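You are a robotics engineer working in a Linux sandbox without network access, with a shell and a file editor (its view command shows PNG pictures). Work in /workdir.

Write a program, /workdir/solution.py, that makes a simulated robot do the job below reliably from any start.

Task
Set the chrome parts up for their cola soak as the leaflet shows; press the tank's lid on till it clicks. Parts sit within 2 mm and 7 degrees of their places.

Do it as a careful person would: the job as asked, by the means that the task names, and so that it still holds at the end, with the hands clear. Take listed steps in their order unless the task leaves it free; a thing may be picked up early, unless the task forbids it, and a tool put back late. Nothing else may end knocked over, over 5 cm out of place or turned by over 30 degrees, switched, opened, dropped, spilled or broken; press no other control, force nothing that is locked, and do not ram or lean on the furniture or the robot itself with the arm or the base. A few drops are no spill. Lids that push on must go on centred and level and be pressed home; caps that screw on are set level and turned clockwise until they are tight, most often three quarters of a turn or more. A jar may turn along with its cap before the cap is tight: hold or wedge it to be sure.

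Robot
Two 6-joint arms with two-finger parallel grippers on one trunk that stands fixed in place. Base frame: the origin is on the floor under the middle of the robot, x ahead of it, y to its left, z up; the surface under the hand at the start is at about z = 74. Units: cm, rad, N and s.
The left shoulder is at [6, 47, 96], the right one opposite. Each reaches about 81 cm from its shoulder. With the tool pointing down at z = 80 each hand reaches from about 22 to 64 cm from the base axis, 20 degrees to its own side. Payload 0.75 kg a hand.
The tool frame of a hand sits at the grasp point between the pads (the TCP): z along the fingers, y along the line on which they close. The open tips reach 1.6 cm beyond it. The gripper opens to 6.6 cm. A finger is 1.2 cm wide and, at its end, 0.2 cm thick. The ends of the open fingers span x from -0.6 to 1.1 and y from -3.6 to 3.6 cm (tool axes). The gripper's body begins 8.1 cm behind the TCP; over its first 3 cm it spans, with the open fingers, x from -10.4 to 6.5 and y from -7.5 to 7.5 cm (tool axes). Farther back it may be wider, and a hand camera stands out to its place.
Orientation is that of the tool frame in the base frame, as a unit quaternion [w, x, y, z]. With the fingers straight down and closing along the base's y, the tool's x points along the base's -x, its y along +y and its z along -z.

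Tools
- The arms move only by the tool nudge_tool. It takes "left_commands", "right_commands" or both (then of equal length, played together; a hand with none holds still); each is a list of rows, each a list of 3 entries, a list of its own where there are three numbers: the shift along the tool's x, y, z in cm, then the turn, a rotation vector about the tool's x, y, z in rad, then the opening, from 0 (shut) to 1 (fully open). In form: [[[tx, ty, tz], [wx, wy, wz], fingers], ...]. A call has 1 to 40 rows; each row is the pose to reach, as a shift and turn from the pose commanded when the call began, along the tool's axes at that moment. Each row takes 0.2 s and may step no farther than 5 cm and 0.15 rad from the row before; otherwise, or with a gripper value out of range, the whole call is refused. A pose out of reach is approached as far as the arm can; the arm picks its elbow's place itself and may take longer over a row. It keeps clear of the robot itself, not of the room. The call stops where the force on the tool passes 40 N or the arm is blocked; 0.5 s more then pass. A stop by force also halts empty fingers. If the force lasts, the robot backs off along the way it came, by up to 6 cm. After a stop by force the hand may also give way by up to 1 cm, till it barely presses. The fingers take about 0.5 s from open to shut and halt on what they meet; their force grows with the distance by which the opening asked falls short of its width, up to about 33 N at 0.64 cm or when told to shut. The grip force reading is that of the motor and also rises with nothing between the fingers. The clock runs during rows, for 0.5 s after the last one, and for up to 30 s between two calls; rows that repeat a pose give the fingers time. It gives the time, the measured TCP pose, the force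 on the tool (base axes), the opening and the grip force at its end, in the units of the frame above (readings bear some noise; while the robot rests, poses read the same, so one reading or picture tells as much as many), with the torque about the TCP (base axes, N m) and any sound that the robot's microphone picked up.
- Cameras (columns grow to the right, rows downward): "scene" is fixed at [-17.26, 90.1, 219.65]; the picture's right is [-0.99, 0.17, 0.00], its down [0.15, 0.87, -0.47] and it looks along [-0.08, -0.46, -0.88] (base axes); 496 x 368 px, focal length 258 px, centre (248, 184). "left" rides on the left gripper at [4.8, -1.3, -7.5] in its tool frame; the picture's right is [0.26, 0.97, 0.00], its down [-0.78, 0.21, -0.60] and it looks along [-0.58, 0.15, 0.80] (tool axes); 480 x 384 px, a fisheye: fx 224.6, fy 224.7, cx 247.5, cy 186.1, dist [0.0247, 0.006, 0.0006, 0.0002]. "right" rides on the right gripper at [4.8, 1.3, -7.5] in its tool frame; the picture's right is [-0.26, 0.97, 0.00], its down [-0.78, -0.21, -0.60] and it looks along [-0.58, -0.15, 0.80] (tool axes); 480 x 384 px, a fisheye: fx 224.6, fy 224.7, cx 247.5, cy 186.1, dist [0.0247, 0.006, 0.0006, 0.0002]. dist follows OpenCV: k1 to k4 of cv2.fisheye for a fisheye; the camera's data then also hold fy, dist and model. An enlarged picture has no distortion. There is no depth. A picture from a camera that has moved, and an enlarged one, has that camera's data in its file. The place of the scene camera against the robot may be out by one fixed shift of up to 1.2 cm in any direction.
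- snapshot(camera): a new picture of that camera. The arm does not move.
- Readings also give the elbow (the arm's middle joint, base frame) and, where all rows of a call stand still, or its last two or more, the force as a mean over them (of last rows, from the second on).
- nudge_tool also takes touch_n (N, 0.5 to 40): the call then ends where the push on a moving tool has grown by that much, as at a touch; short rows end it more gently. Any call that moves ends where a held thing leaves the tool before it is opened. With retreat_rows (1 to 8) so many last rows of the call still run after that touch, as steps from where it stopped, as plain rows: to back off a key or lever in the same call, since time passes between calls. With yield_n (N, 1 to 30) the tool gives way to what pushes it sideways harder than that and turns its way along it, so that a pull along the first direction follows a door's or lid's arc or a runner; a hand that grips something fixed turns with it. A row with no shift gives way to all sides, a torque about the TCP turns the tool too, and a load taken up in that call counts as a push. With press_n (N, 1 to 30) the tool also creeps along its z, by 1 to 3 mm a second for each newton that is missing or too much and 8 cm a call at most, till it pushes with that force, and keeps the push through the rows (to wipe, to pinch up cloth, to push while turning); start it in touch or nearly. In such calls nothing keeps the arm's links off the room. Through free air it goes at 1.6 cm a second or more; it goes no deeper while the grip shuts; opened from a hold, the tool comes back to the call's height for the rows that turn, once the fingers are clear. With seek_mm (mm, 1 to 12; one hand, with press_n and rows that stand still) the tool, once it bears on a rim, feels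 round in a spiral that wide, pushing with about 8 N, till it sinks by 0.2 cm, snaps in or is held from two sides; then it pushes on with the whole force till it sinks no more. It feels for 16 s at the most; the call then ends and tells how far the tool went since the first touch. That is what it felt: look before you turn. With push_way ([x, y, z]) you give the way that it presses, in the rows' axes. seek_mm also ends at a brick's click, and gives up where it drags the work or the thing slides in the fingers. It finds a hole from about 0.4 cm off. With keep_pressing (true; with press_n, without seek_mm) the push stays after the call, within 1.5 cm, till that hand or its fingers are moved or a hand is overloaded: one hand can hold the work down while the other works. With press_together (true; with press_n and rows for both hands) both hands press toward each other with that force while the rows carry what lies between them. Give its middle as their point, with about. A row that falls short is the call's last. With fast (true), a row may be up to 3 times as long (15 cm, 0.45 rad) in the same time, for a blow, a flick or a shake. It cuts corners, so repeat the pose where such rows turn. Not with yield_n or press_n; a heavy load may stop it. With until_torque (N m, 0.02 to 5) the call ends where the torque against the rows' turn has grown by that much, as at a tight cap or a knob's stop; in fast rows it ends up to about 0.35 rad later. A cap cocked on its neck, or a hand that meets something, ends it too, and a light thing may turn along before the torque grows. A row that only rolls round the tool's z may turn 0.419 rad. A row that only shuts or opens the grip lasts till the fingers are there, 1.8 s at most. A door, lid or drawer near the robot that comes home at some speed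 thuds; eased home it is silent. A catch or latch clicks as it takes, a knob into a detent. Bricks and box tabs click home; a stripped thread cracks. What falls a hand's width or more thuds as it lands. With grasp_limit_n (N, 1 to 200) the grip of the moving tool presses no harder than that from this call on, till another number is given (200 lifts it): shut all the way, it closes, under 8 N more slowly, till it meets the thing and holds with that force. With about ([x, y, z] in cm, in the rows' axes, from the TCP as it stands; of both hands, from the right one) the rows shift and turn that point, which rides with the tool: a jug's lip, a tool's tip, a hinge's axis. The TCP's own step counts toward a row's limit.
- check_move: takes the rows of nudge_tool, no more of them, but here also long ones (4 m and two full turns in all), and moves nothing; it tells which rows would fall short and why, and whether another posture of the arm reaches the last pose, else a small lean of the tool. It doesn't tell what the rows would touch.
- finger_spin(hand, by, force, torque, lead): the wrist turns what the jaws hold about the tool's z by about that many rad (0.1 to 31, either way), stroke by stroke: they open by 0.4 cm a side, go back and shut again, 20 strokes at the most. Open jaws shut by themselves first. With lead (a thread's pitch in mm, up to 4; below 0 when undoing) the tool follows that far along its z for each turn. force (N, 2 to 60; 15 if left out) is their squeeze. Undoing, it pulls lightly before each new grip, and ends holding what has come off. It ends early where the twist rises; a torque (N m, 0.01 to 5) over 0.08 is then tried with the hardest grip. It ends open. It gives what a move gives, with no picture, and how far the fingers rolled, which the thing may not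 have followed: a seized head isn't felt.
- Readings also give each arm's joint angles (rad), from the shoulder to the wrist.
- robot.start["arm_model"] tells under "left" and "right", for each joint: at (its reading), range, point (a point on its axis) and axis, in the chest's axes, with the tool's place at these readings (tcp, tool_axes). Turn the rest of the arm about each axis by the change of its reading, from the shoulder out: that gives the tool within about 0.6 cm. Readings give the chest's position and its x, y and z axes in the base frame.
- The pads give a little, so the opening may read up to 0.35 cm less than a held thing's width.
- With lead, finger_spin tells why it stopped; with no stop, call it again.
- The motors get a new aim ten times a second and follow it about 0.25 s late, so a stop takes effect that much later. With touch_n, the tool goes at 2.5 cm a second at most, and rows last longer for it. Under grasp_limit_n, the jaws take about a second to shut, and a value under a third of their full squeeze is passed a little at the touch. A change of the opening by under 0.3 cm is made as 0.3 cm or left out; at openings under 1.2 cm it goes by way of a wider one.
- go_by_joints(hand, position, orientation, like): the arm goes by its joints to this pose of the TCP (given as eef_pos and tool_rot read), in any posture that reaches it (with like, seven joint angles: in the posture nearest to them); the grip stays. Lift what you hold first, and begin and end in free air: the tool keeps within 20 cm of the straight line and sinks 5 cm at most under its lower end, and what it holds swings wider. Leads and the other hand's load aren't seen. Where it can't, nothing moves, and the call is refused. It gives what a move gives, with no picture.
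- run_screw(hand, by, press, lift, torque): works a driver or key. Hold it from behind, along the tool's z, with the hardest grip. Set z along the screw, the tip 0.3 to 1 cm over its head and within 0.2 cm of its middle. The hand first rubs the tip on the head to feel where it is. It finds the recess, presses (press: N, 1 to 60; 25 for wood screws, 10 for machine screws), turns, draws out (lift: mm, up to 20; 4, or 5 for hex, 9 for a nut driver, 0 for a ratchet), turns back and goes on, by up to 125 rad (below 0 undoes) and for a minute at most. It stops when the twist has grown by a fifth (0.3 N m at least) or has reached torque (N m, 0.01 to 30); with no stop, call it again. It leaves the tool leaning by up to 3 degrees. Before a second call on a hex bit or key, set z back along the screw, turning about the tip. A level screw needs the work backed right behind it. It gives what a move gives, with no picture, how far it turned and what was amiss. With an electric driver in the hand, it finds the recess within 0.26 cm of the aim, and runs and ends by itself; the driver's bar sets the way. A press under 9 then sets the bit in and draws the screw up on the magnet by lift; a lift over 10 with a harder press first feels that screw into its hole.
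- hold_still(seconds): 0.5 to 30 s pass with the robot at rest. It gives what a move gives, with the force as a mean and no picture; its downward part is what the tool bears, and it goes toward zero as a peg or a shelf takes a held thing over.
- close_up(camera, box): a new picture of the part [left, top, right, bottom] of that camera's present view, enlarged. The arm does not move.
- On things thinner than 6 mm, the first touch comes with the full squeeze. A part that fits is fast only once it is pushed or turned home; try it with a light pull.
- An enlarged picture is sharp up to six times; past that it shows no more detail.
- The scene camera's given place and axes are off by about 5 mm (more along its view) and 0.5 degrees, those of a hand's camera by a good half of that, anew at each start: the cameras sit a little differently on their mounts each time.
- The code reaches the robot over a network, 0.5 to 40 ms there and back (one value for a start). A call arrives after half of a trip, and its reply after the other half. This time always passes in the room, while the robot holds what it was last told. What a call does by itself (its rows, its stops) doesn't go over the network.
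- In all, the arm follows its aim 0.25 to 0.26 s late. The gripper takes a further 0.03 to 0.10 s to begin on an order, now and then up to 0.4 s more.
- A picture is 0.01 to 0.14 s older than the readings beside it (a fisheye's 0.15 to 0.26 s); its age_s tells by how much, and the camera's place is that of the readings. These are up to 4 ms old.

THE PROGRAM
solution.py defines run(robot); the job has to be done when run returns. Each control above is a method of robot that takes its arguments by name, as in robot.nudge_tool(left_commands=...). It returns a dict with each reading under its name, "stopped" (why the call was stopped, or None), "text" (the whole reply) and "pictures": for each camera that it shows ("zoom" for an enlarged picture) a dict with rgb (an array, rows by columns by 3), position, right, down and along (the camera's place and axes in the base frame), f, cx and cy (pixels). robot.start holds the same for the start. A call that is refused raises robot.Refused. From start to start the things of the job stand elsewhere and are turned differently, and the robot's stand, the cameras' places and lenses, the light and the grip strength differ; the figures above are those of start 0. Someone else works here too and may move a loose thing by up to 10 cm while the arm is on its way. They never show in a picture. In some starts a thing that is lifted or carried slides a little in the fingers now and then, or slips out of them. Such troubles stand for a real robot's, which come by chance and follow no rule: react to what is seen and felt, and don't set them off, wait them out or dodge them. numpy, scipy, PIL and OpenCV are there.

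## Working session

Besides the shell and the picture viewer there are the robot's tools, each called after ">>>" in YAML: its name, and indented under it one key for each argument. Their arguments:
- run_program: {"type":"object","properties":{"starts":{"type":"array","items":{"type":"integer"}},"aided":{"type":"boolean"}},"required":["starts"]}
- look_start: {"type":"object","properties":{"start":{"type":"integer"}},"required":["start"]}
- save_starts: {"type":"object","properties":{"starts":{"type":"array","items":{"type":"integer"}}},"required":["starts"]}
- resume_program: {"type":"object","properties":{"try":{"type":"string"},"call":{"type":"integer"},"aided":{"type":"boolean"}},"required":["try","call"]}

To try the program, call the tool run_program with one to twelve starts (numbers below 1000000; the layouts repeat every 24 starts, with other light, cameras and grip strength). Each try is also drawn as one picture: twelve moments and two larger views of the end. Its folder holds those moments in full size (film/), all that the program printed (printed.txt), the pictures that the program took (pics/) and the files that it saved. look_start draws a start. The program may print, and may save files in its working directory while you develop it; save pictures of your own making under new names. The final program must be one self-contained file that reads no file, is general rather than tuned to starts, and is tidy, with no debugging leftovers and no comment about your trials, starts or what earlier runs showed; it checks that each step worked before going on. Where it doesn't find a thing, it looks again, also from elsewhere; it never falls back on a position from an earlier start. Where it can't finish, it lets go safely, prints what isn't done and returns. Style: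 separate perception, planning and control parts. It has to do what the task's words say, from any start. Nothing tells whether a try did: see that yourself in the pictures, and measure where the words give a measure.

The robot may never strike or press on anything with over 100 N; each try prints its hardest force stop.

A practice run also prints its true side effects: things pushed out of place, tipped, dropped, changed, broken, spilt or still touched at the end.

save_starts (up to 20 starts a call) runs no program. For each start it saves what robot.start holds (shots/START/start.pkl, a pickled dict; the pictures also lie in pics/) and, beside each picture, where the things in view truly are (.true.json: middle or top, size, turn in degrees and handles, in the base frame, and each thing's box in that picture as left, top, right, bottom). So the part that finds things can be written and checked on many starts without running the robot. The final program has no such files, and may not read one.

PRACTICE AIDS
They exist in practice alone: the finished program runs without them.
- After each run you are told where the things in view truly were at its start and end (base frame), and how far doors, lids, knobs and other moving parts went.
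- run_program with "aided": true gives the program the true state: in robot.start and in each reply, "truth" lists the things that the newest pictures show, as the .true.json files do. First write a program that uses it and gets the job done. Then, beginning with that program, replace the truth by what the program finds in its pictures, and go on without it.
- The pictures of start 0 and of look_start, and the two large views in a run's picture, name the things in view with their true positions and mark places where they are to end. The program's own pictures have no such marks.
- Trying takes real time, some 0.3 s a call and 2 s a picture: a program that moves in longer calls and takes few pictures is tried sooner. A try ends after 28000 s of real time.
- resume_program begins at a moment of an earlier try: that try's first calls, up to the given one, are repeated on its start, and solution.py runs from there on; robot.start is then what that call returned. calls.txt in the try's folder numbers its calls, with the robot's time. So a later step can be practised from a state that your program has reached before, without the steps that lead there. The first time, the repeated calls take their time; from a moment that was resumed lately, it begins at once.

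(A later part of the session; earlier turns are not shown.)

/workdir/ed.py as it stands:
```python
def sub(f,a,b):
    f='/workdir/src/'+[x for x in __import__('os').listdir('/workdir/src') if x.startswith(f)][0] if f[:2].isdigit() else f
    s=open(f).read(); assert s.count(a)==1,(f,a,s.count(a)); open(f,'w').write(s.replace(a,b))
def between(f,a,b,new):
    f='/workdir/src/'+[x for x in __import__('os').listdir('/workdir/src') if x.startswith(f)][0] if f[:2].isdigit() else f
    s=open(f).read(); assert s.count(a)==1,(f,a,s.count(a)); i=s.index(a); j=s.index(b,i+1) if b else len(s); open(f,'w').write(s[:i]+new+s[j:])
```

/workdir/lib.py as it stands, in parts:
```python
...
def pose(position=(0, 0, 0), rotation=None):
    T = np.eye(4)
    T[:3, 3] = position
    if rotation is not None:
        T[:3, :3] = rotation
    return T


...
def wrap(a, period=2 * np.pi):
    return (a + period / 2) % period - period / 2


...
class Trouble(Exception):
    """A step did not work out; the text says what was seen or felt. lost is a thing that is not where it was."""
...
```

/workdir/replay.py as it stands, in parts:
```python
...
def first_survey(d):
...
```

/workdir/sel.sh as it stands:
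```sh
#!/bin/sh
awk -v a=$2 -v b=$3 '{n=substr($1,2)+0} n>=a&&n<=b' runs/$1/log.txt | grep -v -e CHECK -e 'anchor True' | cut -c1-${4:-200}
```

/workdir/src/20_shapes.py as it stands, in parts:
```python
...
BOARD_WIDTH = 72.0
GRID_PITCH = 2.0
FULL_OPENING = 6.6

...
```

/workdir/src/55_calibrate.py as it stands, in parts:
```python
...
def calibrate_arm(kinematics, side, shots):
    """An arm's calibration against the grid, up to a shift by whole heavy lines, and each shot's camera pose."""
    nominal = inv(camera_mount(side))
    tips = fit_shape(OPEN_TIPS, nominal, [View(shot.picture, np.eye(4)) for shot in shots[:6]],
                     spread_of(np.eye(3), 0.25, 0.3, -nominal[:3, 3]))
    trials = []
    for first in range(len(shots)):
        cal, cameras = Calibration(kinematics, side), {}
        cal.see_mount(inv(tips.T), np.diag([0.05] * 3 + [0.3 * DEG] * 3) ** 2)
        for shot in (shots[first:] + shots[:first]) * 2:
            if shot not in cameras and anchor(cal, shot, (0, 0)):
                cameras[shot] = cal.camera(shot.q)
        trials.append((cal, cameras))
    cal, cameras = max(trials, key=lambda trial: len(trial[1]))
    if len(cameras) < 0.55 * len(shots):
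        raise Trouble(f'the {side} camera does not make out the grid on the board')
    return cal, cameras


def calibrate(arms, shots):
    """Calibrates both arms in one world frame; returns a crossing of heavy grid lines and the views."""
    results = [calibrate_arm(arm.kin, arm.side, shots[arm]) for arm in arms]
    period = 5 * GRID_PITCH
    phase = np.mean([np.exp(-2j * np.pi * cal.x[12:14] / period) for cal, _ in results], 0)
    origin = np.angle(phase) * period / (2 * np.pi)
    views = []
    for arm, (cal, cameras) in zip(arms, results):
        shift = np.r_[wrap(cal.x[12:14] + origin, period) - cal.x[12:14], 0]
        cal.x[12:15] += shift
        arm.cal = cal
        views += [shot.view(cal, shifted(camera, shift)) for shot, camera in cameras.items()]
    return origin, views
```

```bash
cd /workdir && grep -n "insert left bumper" runs/041_start114/log.txt; n=$(grep "insert left bumper" runs/041_start114/log.txt | head -1 | sed 's/\[\([0-9]*\)\].*/\1/'); ./sel.sh 041_start114 $((n-22)) $((n+110)) 210 | awk '!/fit bumper held/ || ++k%3==0'
```

```text
263:[408] insert left bumper bumper 
[391] fit tank q0.63 seen 186 (1.9 0.3 -0.0 mm; -0.0 0.1 -0.8 deg)
[391] fit rack q0.54 seen 319 (0.2 0.2 0.4 mm; -0.0 0.0 -0.2 deg)
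[391] fit rim q0.50 seen 47 (0.0 -0.1 -0.1 mm; 0.3 -0.1 0.0 deg)
[391] fit rim q0.51 seen 47 (0.1 -0.0 -0.1 mm; 0.4 -0.2 0.0 deg)
[391] fit rim q0.58 seen 43 (-0.0 0.0 0.1 mm; 0.3 -0.4 0.0 deg)
[391] fit rim q0.59 seen 43 (0.1 0.1 0.1 mm; 0.5 -0.8 0.0 deg)
[391] fit grille q0.41 seen 60 (0.3 -0.2 -0.0 mm; 0.2 -0.9 -0.3 deg)
[391] fit grille q0.41 seen 60 (0.3 -0.1 -0.0 mm; 0.3 -0.9 -0.3 deg)
[391] height rim 0.00 (0.0 -0.1 -0.1 mm; 0.3 -0.1 0.0 deg)
[391] height rim 0.03 (-0.0 0.0 0.1 mm; 0.3 -0.4 0.0 deg)
[391] height grille 0.03 (0.3 -0.2 -0.0 mm; 0.2 -0.9 -0.3 deg)
[391] STATE ack(0.22 0.17 0.57 1/0) rim(4.71 0.00 0.39 15/0) rim(-4.70 -0.00 0.41 -180/1) lle(0.01 3.63 0.40 180/1)
[391] pick left bumper 0.9 tilt 9
[397] fit bumper q0.52 seen 48 (1.0 0.3 0.3 mm; 0.2 -3.3 -0.1 deg)
[397] fit bumper q0.51 seen 49 (1.1 0.2 -0.2 mm; 0.1 -3.2 -0.1 deg)
[399] settle 0 0.22 (1.8 1.0 1.6 mm; -0.5 -0.0 0.2 deg)
[401] settle 2 0.07 (-0.1 0.3 -1.1 mm; -0.5 1.0 0.2 deg)
[402] settle 1 0.12 (1.0 -0.2 0.7 mm; -0.5 0.8 0.3 deg)
[406] sunk -0.06 0.8 -0.4 1.0 | 0.7 -0.5 0.7 | -0.9 0.2 -0.8 p2.6 F2 | -0.3 0.2 -0.6 p0.6 F5
[408] insert left bumper bumper 
[414] fit bumper held q0.36 seen 32 (-2.7 0.3 3.6 mm; -0.1 0.2 0.8 deg)
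[415] fit rack q0.52 seen 151 (0.1 -0.2 0.9 mm; -0.0 -0.3 0.0 deg)
[416] settle 1 0.11 (-0.6 0.9 -0.7 mm; 0.2 -0.1 0.0 deg)
[423] settle 4 0.13 (-0.7 -0.9 -1.2 mm; 0.2 -0.3 -0.4 deg)
[425] fit bumper held q0.44 seen 35 (2.4 -0.3 -1.8 mm; 0.4 1.4 0.8 deg)
[425] fit rack q0.58 seen 93 (0.2 -0.3 0.6 mm; -0.0 -0.3 0.1 deg)
[429] settle 4 0.19 (-1.5 -0.7 0.4 mm; 0.1 -1.2 -0.4 deg)
[431] sunk 0.97 -1.2 -0.5 9.9 | -1.3 -0.5 9.7 p2.6 F6
[433] fit bumper held q0.49 seen 32 (-0.1 0.0 -0.4 mm; 0.1 -0.1 0.8 deg)
[433] fit rack q0.59 seen 90 (0.3 -0.4 0.8 mm; 0.1 -0.3 -0.2 deg)
[433] height bumper 0.96 (-1.4 -0.6 9.3 mm; -0.3 -0.7 -0.0 deg)
[437] settle 4 0.09 (-0.4 -0.3 0.5 mm; 0.0 -1.0 -0.1 deg)
[439] fit bumper held q0.42 seen 27 (-0.1 -0.0 -0.6 mm; -0.3 -2.6 0.8 deg)
[439] fit rack q0.49 seen 92 (0.1 -0.0 0.5 mm; 0.0 -0.2 -0.1 deg)
[441] settle 2 0.12 (0.5 -0.8 1.8 mm; -0.3 -0.4 -0.1 deg)
[443] sunk 1.19 0.7 -0.8 11.6 | 0.4 -0.8 11.9 p2.6 F6
[445] fit bumper held q0.48 seen 32 (-0.2 -0.0 -0.6 mm; 0.1 0.4 0.7 deg)
[445] fit rack q0.47 seen 97 (-0.0 0.1 0.7 mm; -0.0 -0.1 -0.1 deg)
[445] height bumper 1.11 (0.2 -0.6 11.1 mm; 0.0 0.1 0.4 deg)
[445] settle 0 0.08 (-0.5 -0.5 0.3 mm; 0.0 0.1 0.4 deg)
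[447] fit bumper held q0.47 seen 27 (4.1 -0.6 2.0 mm; -1.3 -10.8 0.7 deg)
[447] fit rack q0.46 seen 96 (0.0 -0.0 0.6 mm; -0.0 -0.1 -0.1 deg)
[450] settle 3 0.08 (0.0 -0.6 1.0 mm; 0.1 0.0 -0.1 deg)
[452] sunk 1.08 0.2 -0.7 10.7 | 0.1 -0.9 10.8 p2.6 F8
[454] fit bumper held q0.49 seen 27 (4.2 -0.6 1.9 mm; -1.9 -14.7 0.6 deg)
[454] fit rack q0.60 seen 74 (0.0 -0.0 0.7 mm; 0.0 -0.1 0.1 deg)
[454] height bumper 1.48 (5.1 -1.3 12.8 mm; -1.8 -14.6 0.1 deg)
[458] settle 4 0.29 (-0.1 2.5 0.4 mm; -1.8 -0.7 0.4 deg)
[460] fit bumper held q0.45 seen 27 (-1.2 0.2 -2.0 mm; 0.8 2.4 0.6 deg)
[460] fit rack q0.46 seen 80 (-3.8 3.9 0.6 mm; 0.2 0.1 -1.2 deg)
[463] settle 3 0.05 (-0.0 -0.3 -0.3 mm; 0.1 0.5 -0.2 deg)
[465] sunk 0.91 0.3 -0.3 9.2 | 0.3 -0.2 9.1 p2.6 F9
[467] fit bumper held q0.48 seen 27 (-0.2 0.1 0.1 mm; 0.5 1.1 0.6 deg)
[467] fit rack q0.54 seen 82 (-0.3 0.5 0.5 mm; 0.2 0.0 -0.2 deg)
[467] height bumper 0.93 (-0.3 -0.7 9.1 mm; 0.2 1.2 0.2 deg)
[471] settle 4 0.11 (-0.5 0.3 -1.0 mm; -0.5 1.1 0.0 deg)
[473] fit bumper held q0.48 seen 27 (0.1 0.0 0.0 mm; 0.3 -0.1 0.7 deg)
[473] fit rack q0.53 seen 82 (-0.4 0.1 0.5 mm; 0.3 -0.0 0.1 deg)
[477] settle 4 0.30 (1.7 -1.1 5.1 mm; -0.8 0.6 0.1 deg)
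[482] sunk 0.52 0.5 0.2 11.0 | 0.5 0.6 9.3 | 0.9 0.2 9.2 | 1.6 0.8 5.5 p2.6 F4 | 1.5 0.6 5.2 p0.6 F8
[484] fit bumper held q0.47 seen 19 (2.4 -0.3 -5.3 mm; 0.0 -1.9 0.7 deg)
[484] fit rack q0.53 seen 56 (-0.2 -0.1 0.3 mm; 0.1 -0.2 -0.0 deg)
[484] height bumper 0.29 (4.4 -0.8 2.6 mm; 0.3 1.1 0.4 deg)
[484] release left bumper rack
[489] STATE ack(-0.06 -0.27 0.53 -1/0) rim(4.71 0.00 0.39 15/0) rim(-4.70 -0.00 0.41 -180/1) lle(0.01 3.63 0.40 180/1) per(0.00 -3.60 0.40 0/0)
[489] check_load
[501] fit tank q0.69 seen 184 (-0.0 -0.5 -0.1 mm; -0.1 -0.0 -0.0 deg)
[501] fit rack q0.53 seen 272 (0.2 0.3 0.6 mm; -0.3 0.0 0.5 deg)
[501] fit rim q0.52 seen 47 (0.4 -0.2 -0.2 mm; 0.0 -0.3 0.0 deg)
[501] fit rim q0.52 seen 47 (0.6 -0.3 -0.2 mm; -0.2 -0.9 0.0 deg)
[501] fit rim q0.62 seen 43 (-0.1 -0.5 0.1 mm; 0.3 -0.5 0.0 deg)
[501] fit rim q0.62 seen 43 (0.1 -0.6 0.1 mm; 0.2 -1.0 0.0 deg)
[501] fit grille q0.36 seen 68 (-0.3 -0.6 0.0 mm; 0.1 -0.7 -0.3 deg)
[501] fit grille q0.36 seen 68 (-0.5 -0.8 0.2 mm; 0.1 -0.7 -0.3 deg)
[501] fit bumper q0.51 seen 67 (0.0 -0.0 -0.1 mm; 0.2 0.6 -0.1 deg)
[501] fit bumper q0.51 seen 67 (0.1 0.0 -0.5 mm; 0.1 0.5 -0.1 deg)
[501] height rim -0.01 (0.4 -0.2 -0.2 mm; 0.0 -0.3 0.0 deg)
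[501] height rim 0.02 (-0.1 -0.5 0.1 mm; 0.3 -0.5 0.0 deg)
[501] height grille 0.02 (-0.3 -0.6 0.0 mm; 0.1 -0.7 -0.3 deg)
[501] height bumper 0.00 (0.0 -0.0 -0.1 mm; 0.2 0.6 -0.1 deg)
[501] STATE ack(-0.10 -0.26 0.59 -0/0) rim(4.72 0.04 0.38 15/0) rim(-4.65 0.00 0.40 -180/1) lle(0.07 3.57 0.40 180/1) per(0.00 -3.60 0.39 -0/1)
[501] centre_rack
[501] pick left rack 0.6 tilt 20
[507] fit rack q0.55 seen 134 (-0.2 -0.1 0.3 mm; -0.3 -0.0 0.0 deg)
[507] fit rack q0.55 seen 134 (-0.2 -0.1 0.3 mm; -0.3 -0.0 0.0 deg)
[510] settle 1 0.12 (-1.1 0.1 -1.0 mm; -0.2 1.0 -0.2 deg)
[512] settle 2 0.08 (0.6 -0.4 -0.1 mm; -0.1 0.9 -0.0 deg)
[514] settle 2 0.09 (-0.3 0.3 -0.9 mm; -0.6 0.5 -0.2 deg)
[516] insert left rack rack 
[518] settle 2 0.04 (-0.2 0.1 0.6 mm; -0.3 -0.1 -0.1 deg)
```

```bash
cd /workdir && cat src/25_kinds.py; grep -n "BUMPER\|FINGER\|PINCH" src/20_shapes.py
```

```text
# ======================================================================================
# The kinds of things: how they look, how they may lie and where they may be gripped
# ======================================================================================

PINCH = np.array([0.3, 0, 1.2])  # the spot between the fingertips, in the tool frame
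X, Y = np.eye(3)[:2]
TILTS = (-45, -36, -28, -20, -13, -6, 0, 6, 13, 20, 28, 36, 45)
ALL_ROUND = TILTS + tuple(range(55, 310, 14))


class Grip:
    """The tool's pose in a thing's frame, the thing's width there, and the opening with which the fingers come."""

    def __init__(self, T, width, cost=0.0):
        self.T, self.width, self.cost = T, width, cost
        self.gap = min(FULL_OPENING, width + 1.6)
        self.tipping = np.eye(4)

    def leaning(self, angle):
        """A form of this grip for cramped places: barely open and leaning, so that the thing tips as the fingers shut."""
        pinch = apply(self.T, PINCH)
        tipping = pose(pinch, rot_x(angle * DEG)) @ pose(-pinch)
        grip = Grip(tipping @ self.T, self.width, 3)
        grip.gap, grip.tipping = self.width + 0.8, tipping
        return grip

    def clears(self, body):
        return all(gap_between(shape, T, body, np.eye(4)) > (0.8 if shape is WRIST else 0.02)
                   for shape, T in hand_parts(self.T, self.gap))


def pinches(point, closing, approach, width, tilts=TILTS, cost=0.0, ways=(1, -1)):
    """The grips at a point with the hand either way round, and tilted about the line on which it closes."""
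    frames = [np.stack([way * np.cross(closing, approach), way * closing, approach], 1) @ rot_y(tilt * DEG)
              for way in ways for tilt in tilts]
    return [Grip(pose(point - R @ PINCH, R), width, cost) for R in frames]


def awkward_grips(kind):
    """More grips for a thing that has fallen into a cramped place: from all sides, and barely open as well."""
    tilts, grips = range(-60, 61, 15), []
    for x, roll in itertools.product({grille_kind: (-2.9, -1.5, 0, 1.5, 2.9), bumper_kind: (-4.6, -2.7, 0, 2.7, 4.6)}.get(kind, ()),
                                     range(0, 360, 15)):
        R = rot_x(roll * DEG)
        section = kind.body.points[abs(kind.body.points[:, 0] - x) < 0.5] @ R
        low, high = section.min(0), section.max(0)
        for z in {(low[2] + high[2]) / 2, high[2] - 0.6} if roll % 90 == 0 else [(low[2] + high[2]) / 2]:
            grips += pinches(R @ [x, (low[1] + high[1]) / 2, z], R @ Y, -R @ UP, high[1] - low[1], tilts,
                             abs(x) / 5 + abs(wrap(roll, 90)) / 10)
    if kind is bumper_kind:
        grips += pinches((0, 0, 2.3), X, -UP, 6.2, ALL_ROUND, 1)
    if kind is rack_kind:
        grips += [grip for x in (-0.5, 0, 0.5) for grip in pinches((x, 0, 3.9), Y, -UP, 1.0, cost=1)]
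    if kind is rim_kind:
        grips += pinches((0, 0, 0.9), Y, -UP, 3.6, ALL_ROUND) + pinches((0.8, 0, 0.9), UP, -X, 1.8, tilts)
    grips += kind.grips
    tight = [Grip(grip.T, grip.width, grip.cost + 2) for grip in grips]
    for grip in tight:
        grip.gap = grip.width + 0.6
    return [grip for grip in grips + tight if grip.gap <= FULL_OPENING and grip.clears(kind.body)]


class Kind:
    """A kind of thing. It looks the same after a turn by period about its z; rests are the ways it may lie.

    shape is what a close picture shows, coarse what a far one does, and body the room that it takes.
    It is put into its place by one of the seating grips; the rough ones only serve to move it or set it upright."""

    def __init__(self, name, shape, colour, period, seating=(), rests=(), body=None, rough=()):
        self.name, self.shape, self.colour, self.period = name, shape, colour, period
        self.body = body or shape
        self.coarse = shape if colour == 'glass' else self.body
        self.seating = [grip for grip in seating if grip.clears(self.body)]
        self.grips = self.seating + [grip for grip in rough if grip.clears(self.body)]
        self.rests = [np.eye(3)] + list(rests)
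        self.parked = self.rests[1 if shape is FUNNEL else 0]  # a funnel does not stand on its spout
        self.turns = np.array([pose(rotation=rot_z(a)) for a in np.arange(0, 6.28, period or 15 * DEG)])

    def rest_at(self, T):
        return min(self.rests + [UPSIDE_DOWN] * (not self.period), key=lambda rest: abs(rest[2, 2] - T[2, 2]))


ON_SIDE, UPSIDE_DOWN = rot_x(90 * DEG), rot_x(180 * DEG)

tank_kind = Kind('tank', TANK, 'glass', np.pi, body=TANK_WALLS,
                 rough=[grip for x in (-5, 0, 5) for grip in pinches((x, -6.02, 4.8), Y, -UP, 0.33, cost=abs(x) / 20)]
                 + [grip for x in (-8.02, 8.02) for y in (-3, 0) for grip in pinches((x, y, 4.8), X, -UP, 0.33, cost=0.4)])
rack_kind = Kind('rack', RACK, 'yellow', 2 * np.pi,
                 pinches((0, 0, 3.3), Y, -UP, 1.0) + pinches((0, 0, 3.3), X, -UP, 2.4, cost=2))
lid_kind = Kind('lid', LID, 'blue', np.pi,
                [grip for a in np.arange(0, 180, 15) for grip in pinches((0, 0, 1.95), rot_z(a * DEG) @ Y, -UP, 3.0)])
stand_kind = Kind('funnel stand', STAND, 'wood', 0)
funnel_kind = Kind('funnel', FUNNEL, 'red', 0, pinches((0, 0, 4.45), Y, -UP, 5.4, ALL_ROUND),
                   [rot_y(63 * DEG), UPSIDE_DOWN])
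rim_kind = Kind('rim', RIM, 'grey', 0, pinches((0, 0, 1.05), Y, -UP, 3.6, ALL_ROUND), [rot_y(90 * DEG)])
grille_kind = Kind('grille', GRILLE, 'grey', np.pi, pinches((0, 0, 2.3), Y, -UP, 1.2), [ON_SIDE], GRILLE_BLOCK,
                   rough=[grip for x in (-2.8, 2.8) for grip in pinches((x, 0.1, 1.5), UP, -Y, 3.0)]
                   + [grip.leaning(angle) for grip in pinches((0, 0, 2.3), Y, -UP, 1.2, (-13, 0, 13)) for angle in (7, 13)])
bumper_kind = Kind('bumper', BUMPER, 'grey', np.pi, rests=[ON_SIDE],
                   seating=pinches((0, 0, 2.42), X, -UP, 6.2, range(-15, 16, 5), ways=[1]),
                   rough=[grip for x in (-2.7, 2.7) for grip in pinches((x, 0, 1.95), Y, -UP, 1.4)]
                   + [grip for x in (-4.6, 4.6) for grip in pinches((x, 0.05, 0.95), UP, -Y, 1.9)])
SLOTTED = (grille_kind, bumper_kind)


class Seat:
    """A part's place on its host, and how deep it sinks in there.

    entries are the part's poses as it goes in, relative to its place."""

    def __init__(self, name, kind, host_kind, position, depth, entries=None):
        self.name, self.kind, self.host_kind, self.local, self.depth = name, kind, host_kind, pose(position), depth
        self.entries = kind.turns if entries is None else entries
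        self.host_in_tank = raised(np.eye(4), {rack_kind: TANK_FLOOR, lid_kind: LID_SEAT}.get(host_kind, 0))

    def poses(self, host):
        return host @ self.local @ self.entries


# The grille goes in leaning about its inner edge, which keeps the fingers off the tank's wall.
# The bumper goes in one way round, so that the hand's camera is over the tank and not behind its wall.
GRILLE_LEAN = pose((0, -0.6, 0), rot_x(5 * DEG)) @ pose((0, 0.6, 0))
SEATS = [Seat('the rack into the tank', rack_kind, tank_kind, (0, 0, TANK_FLOOR), 0.1),
         Seat('a rim onto the left peg', rim_kind, rack_kind, (*PEGS[0], PLATE_TOP), PEG_TOP - PLATE_TOP),
         Seat('a rim onto the right peg', rim_kind, rack_kind, (*PEGS[1], PLATE_TOP), PEG_TOP - PLATE_TOP),
         Seat('the grille into the short slot', grille_kind, rack_kind, (*GRILLE_SLOT, PLATE_TOP), SLOT_DEPTH,
              GRILLE_LEAN @ grille_kind.turns),
         Seat('the bumper into the long slot', bumper_kind, rack_kind, (*BUMPER_SLOT, PLATE_TOP), SLOT_DEPTH,
              bumper_kind.turns[:1]),
         Seat('the lid onto the tank', lid_kind, tank_kind, (0, 0, LID_SEAT), TANK_TOP - LID_SEAT),
         Seat("the funnel into the lid's neck", funnel_kind, lid_kind, (0, 0, NECK_TOP - SPOUT), SPOUT)]
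STAND_SEAT = Seat('the funnel into its stand', funnel_kind, stand_kind, (0, 0, 2.0 - SPOUT), SPOUT)


class Thing:
    """A thing in the room. It stands by itself, or rides with its carrier: another thing or a hand."""

    def __init__(self, kind, T):
        self.kind, self.carrier, self.local = kind, None, T
        self.seat = self.width = self.gripped = None
        self.detours = self.seatings = self.quality = 0

    @property
    def T(self):
        return self.local if self.carrier is None else self.carrier.T @ self.local

    @T.setter
    def T(self, T):
        self.local = T if self.carrier is None else inv(self.carrier.T) @ T

    def ride(self, carrier):
        T = self.T
        self.carrier = carrier
        self.T = T

    @property
    def loose(self):
        return self.seat not in SEATS

    def rides(self, carrier):
        return self.carrier is carrier or (isinstance(self.carrier, Thing) and self.carrier.rides(carrier))

    @property
    def middle(self):
        return apply(self.T, self.kind.body.middle)

    def nearest_seat(self):
        """Of the seats for its kind on its carrier the nearest, and the pose there that is most like its own."""
        options = [(seat, seat.local @ turn) for seat in SEATS if seat.kind is self.kind for turn in self.kind.turns]
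        return min(options, key=lambda option: np.linalg.norm(difference(option[1], self.local)))

    def height_over(self, T):
        """How far the thing's highest corner is over where it would be at T."""
        corners = self.kind.body.corners
        return (apply(self.T, corners) - apply(T, corners))[:, 2].max()
109:GRILLE_SLOT, BUMPER_SLOT = (0, 3.6), (0, -3.6)
114:              block(5.94, 1.04, 0, PLATE_TOP, SLOT_TOP, BUMPER_SLOT)]
116:             [(outline(3.88, 0.68, 0, SLOT_TOP, GRILLE_SLOT), UP), (outline(5.68, 0.78, 0, SLOT_TOP, BUMPER_SLOT), UP)]
122:BUMPER = Shape([mirrored([(5.57, 0.69, 0), (5.57, 0.69, 1.34), (5.57, 0.41, 1.93)], 0, 1)]
138:FINGERTIP = np.array([(-0.2, 0, 1.6), (0.8, 0, 1.6), (-0.2, 0.03, 1.6), (0.8, 0.03, 1.6),
140:OPEN_TIPS = Shape([(FINGERTIP + [0, 3.35, 0]) * [1, side, 1] for side in (1, -1)], contrast=0.3)
141:FINGER = Shape([np.vstack([FINGERTIP, [(x, 1.9, -3) for x in (-1.87, 1.88)], [(0.3, 0.15, 1.6)]]),
150:    return [(FINGER, tool @ pose((0, side * gap / 2, 0), np.diag([1, side, 1]))) for side in (1, -1)] + [(WRIST, tool)]
```

```bash
cd /workdir && cp -r src src_bak9 && cat > e7.py <<'E'
from ed import *
sub('55','''    cal, cameras = max(trials, key=lambda trial: len(trial[1]))
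    if len(cameras) < 0.55 * len(shots):
''','''    shifts = np.array([cal.x[12:14] for cal, _ in trials])
    agree = abs(wrap(shifts[:, None] - shifts, HEAVY_PITCH)).max(2) < GRID_PITCH / 2
    counts = np.array([len(cameras) for _, cameras in trials])
    cal, cameras = trials[np.argmax(agree @ counts + 0.1 * counts)]
    if len(cameras) < 0.55 * len(shots):
''')
sub('55','''    """An arm's calibration against the grid, up to a shift by whole heavy lines, and each shot's camera pose."""
''','''    """An arm's calibration against the grid, up to a shift by whole heavy lines, and each shot's camera pose.

    The first shot settles which lines are the heavy ones; so each is taken first in turn, and the majority counts."""
''')
between('55','''    period = 5 * GRID_PITCH
''','''    views = []
''','''    shifts = np.array([cal.x[12:14] for cal, _ in results])
    if abs(wrap(shifts[0] - shifts[1], HEAVY_PITCH)).max() > 1.3 * GRID_PITCH:
        raise Trouble('the two cameras disagree about the grid on the board')
    origin = np.angle(np.exp(-2j * np.pi * shifts / HEAVY_PITCH).sum(0)) * HEAVY_PITCH / (2 * np.pi)
''')
sub('55','wrap(cal.x[12:14] + origin, period)','wrap(cal.x[12:14] + origin, HEAVY_PITCH)')
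sub('20','GRID_PITCH = 2.0\n','GRID_PITCH, HEAVY_PITCH = 2.0, 10.0\n')
E
cat ed.py; python3 e7.py && python3 build.py dev.py t_a.py && tail -28 src/55_calibrate.py && sed -n 1,20p src/20_shapes.py && python3 - <<'E'
from replay import *
for d in ('runs/041_start108','runs/041_start109'):
    arms,B,views,tr,off=first_survey(d); print(off,[a.cal.x[12:15] for a in arms],len(views))
E
```

```text
def sub(f,a,b):
    f='/workdir/src/'+[x for x in __import__('os').listdir('/workdir/src') if x.startswith(f)][0] if f[:2].isdigit() else f
    s=open(f).read(); assert s.count(a)==1,(f,a,s.count(a)); open(f,'w').write(s.replace(a,b))
def between(f,a,b,new):
    f='/workdir/src/'+[x for x in __import__('os').listdir('/workdir/src') if x.startswith(f)][0] if f[:2].isdigit() else f
    s=open(f).read(); assert s.count(a)==1,(f,a,s.count(a)); i=s.index(a); j=s.index(b,i+1) if b else len(s); open(f,'w').write(s[:i]+new+s[j:])
        cal.see_mount(inv(tips.T), np.diag([0.05] * 3 + [0.3 * DEG] * 3) ** 2)
        for shot in (shots[first:] + shots[:first]) * 2:
            if shot not in cameras and anchor(cal, shot, (0, 0)):
                cameras[shot] = cal.camera(shot.q)
        trials.append((cal, cameras))
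    shifts = np.array([cal.x[12:14] for cal, _ in trials])
    agree = abs(wrap(shifts[:, None] - shifts, HEAVY_PITCH)).max(2) < GRID_PITCH / 2
    counts = np.array([len(cameras) for _, cameras in trials])
    cal, cameras = trials[np.argmax(agree @ counts + 0.1 * counts)]
    if len(cameras) < 0.55 * len(shots):
        raise Trouble(f'the {side} camera does not make out the grid on the board')
    return cal, cameras


def calibrate(arms, shots):
    """Calibrates both arms in one world frame; returns a crossing of heavy grid lines and the views."""
    results = [calibrate_arm(arm.kin, arm.side, shots[arm]) for arm in arms]
    shifts = np.array([cal.x[12:14] for cal, _ in results])
    if abs(wrap(shifts[0] - shifts[1], HEAVY_PITCH)).max() > 1.3 * GRID_PITCH:
        raise Trouble('the two cameras disagree about the grid on the board')
    origin = np.angle(np.exp(-2j * np.pi * shifts / HEAVY_PITCH).sum(0)) * HEAVY_PITCH / (2 * np.pi)
    views = []
    for arm, (cal, cameras) in zip(arms, results):
        shift = np.r_[wrap(cal.x[12:14] + origin, HEAVY_PITCH) - cal.x[12:14], 0]
        cal.x[12:15] += shift
        arm.cal = cal
        views += [shot.view(cal, shifted(camera, shift)) for shot, camera in cameras.items()]
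    return origin, views


# ======================================================================================
# The shapes of the things. Each frame has its origin under the middle and x along the length.
# ======================================================================================

BOARD_Z = 74.6
TABLE_Z = 74.0
BOARD_WIDTH = 72.0
GRID_PITCH, HEAVY_PITCH = 2.0, 10.0
FULL_OPENING = 6.6


def outline(half_x, half_y, radius, z, at=(0, 0)):
    """The corners of a level rectangle with rounded corners."""
    steps = 0 if radius == 0 else 3 if radius < 0.55 else 5 if radius < 1.2 else 8
    corners = []
    for k, (sx, sy) in enumerate(((1, 1), (-1, 1), (-1, -1), (1, -1))):
        for a in (k + np.linspace(0, 1, steps + 1)) * np.pi / 2:
            corners.append([at[0] + sx * (half_x - radius) + radius * np.cos(a),
[-0.34  0.27] [array([-0.25,  0.12, -0.01]), array([ 0.25, -0.12, -0.12])] 13
[ 0.52 -0.1 ] [array([ 0.38, -0.11, -0.1 ]), array([-0.38,  0.11,  0.05])] 14
```

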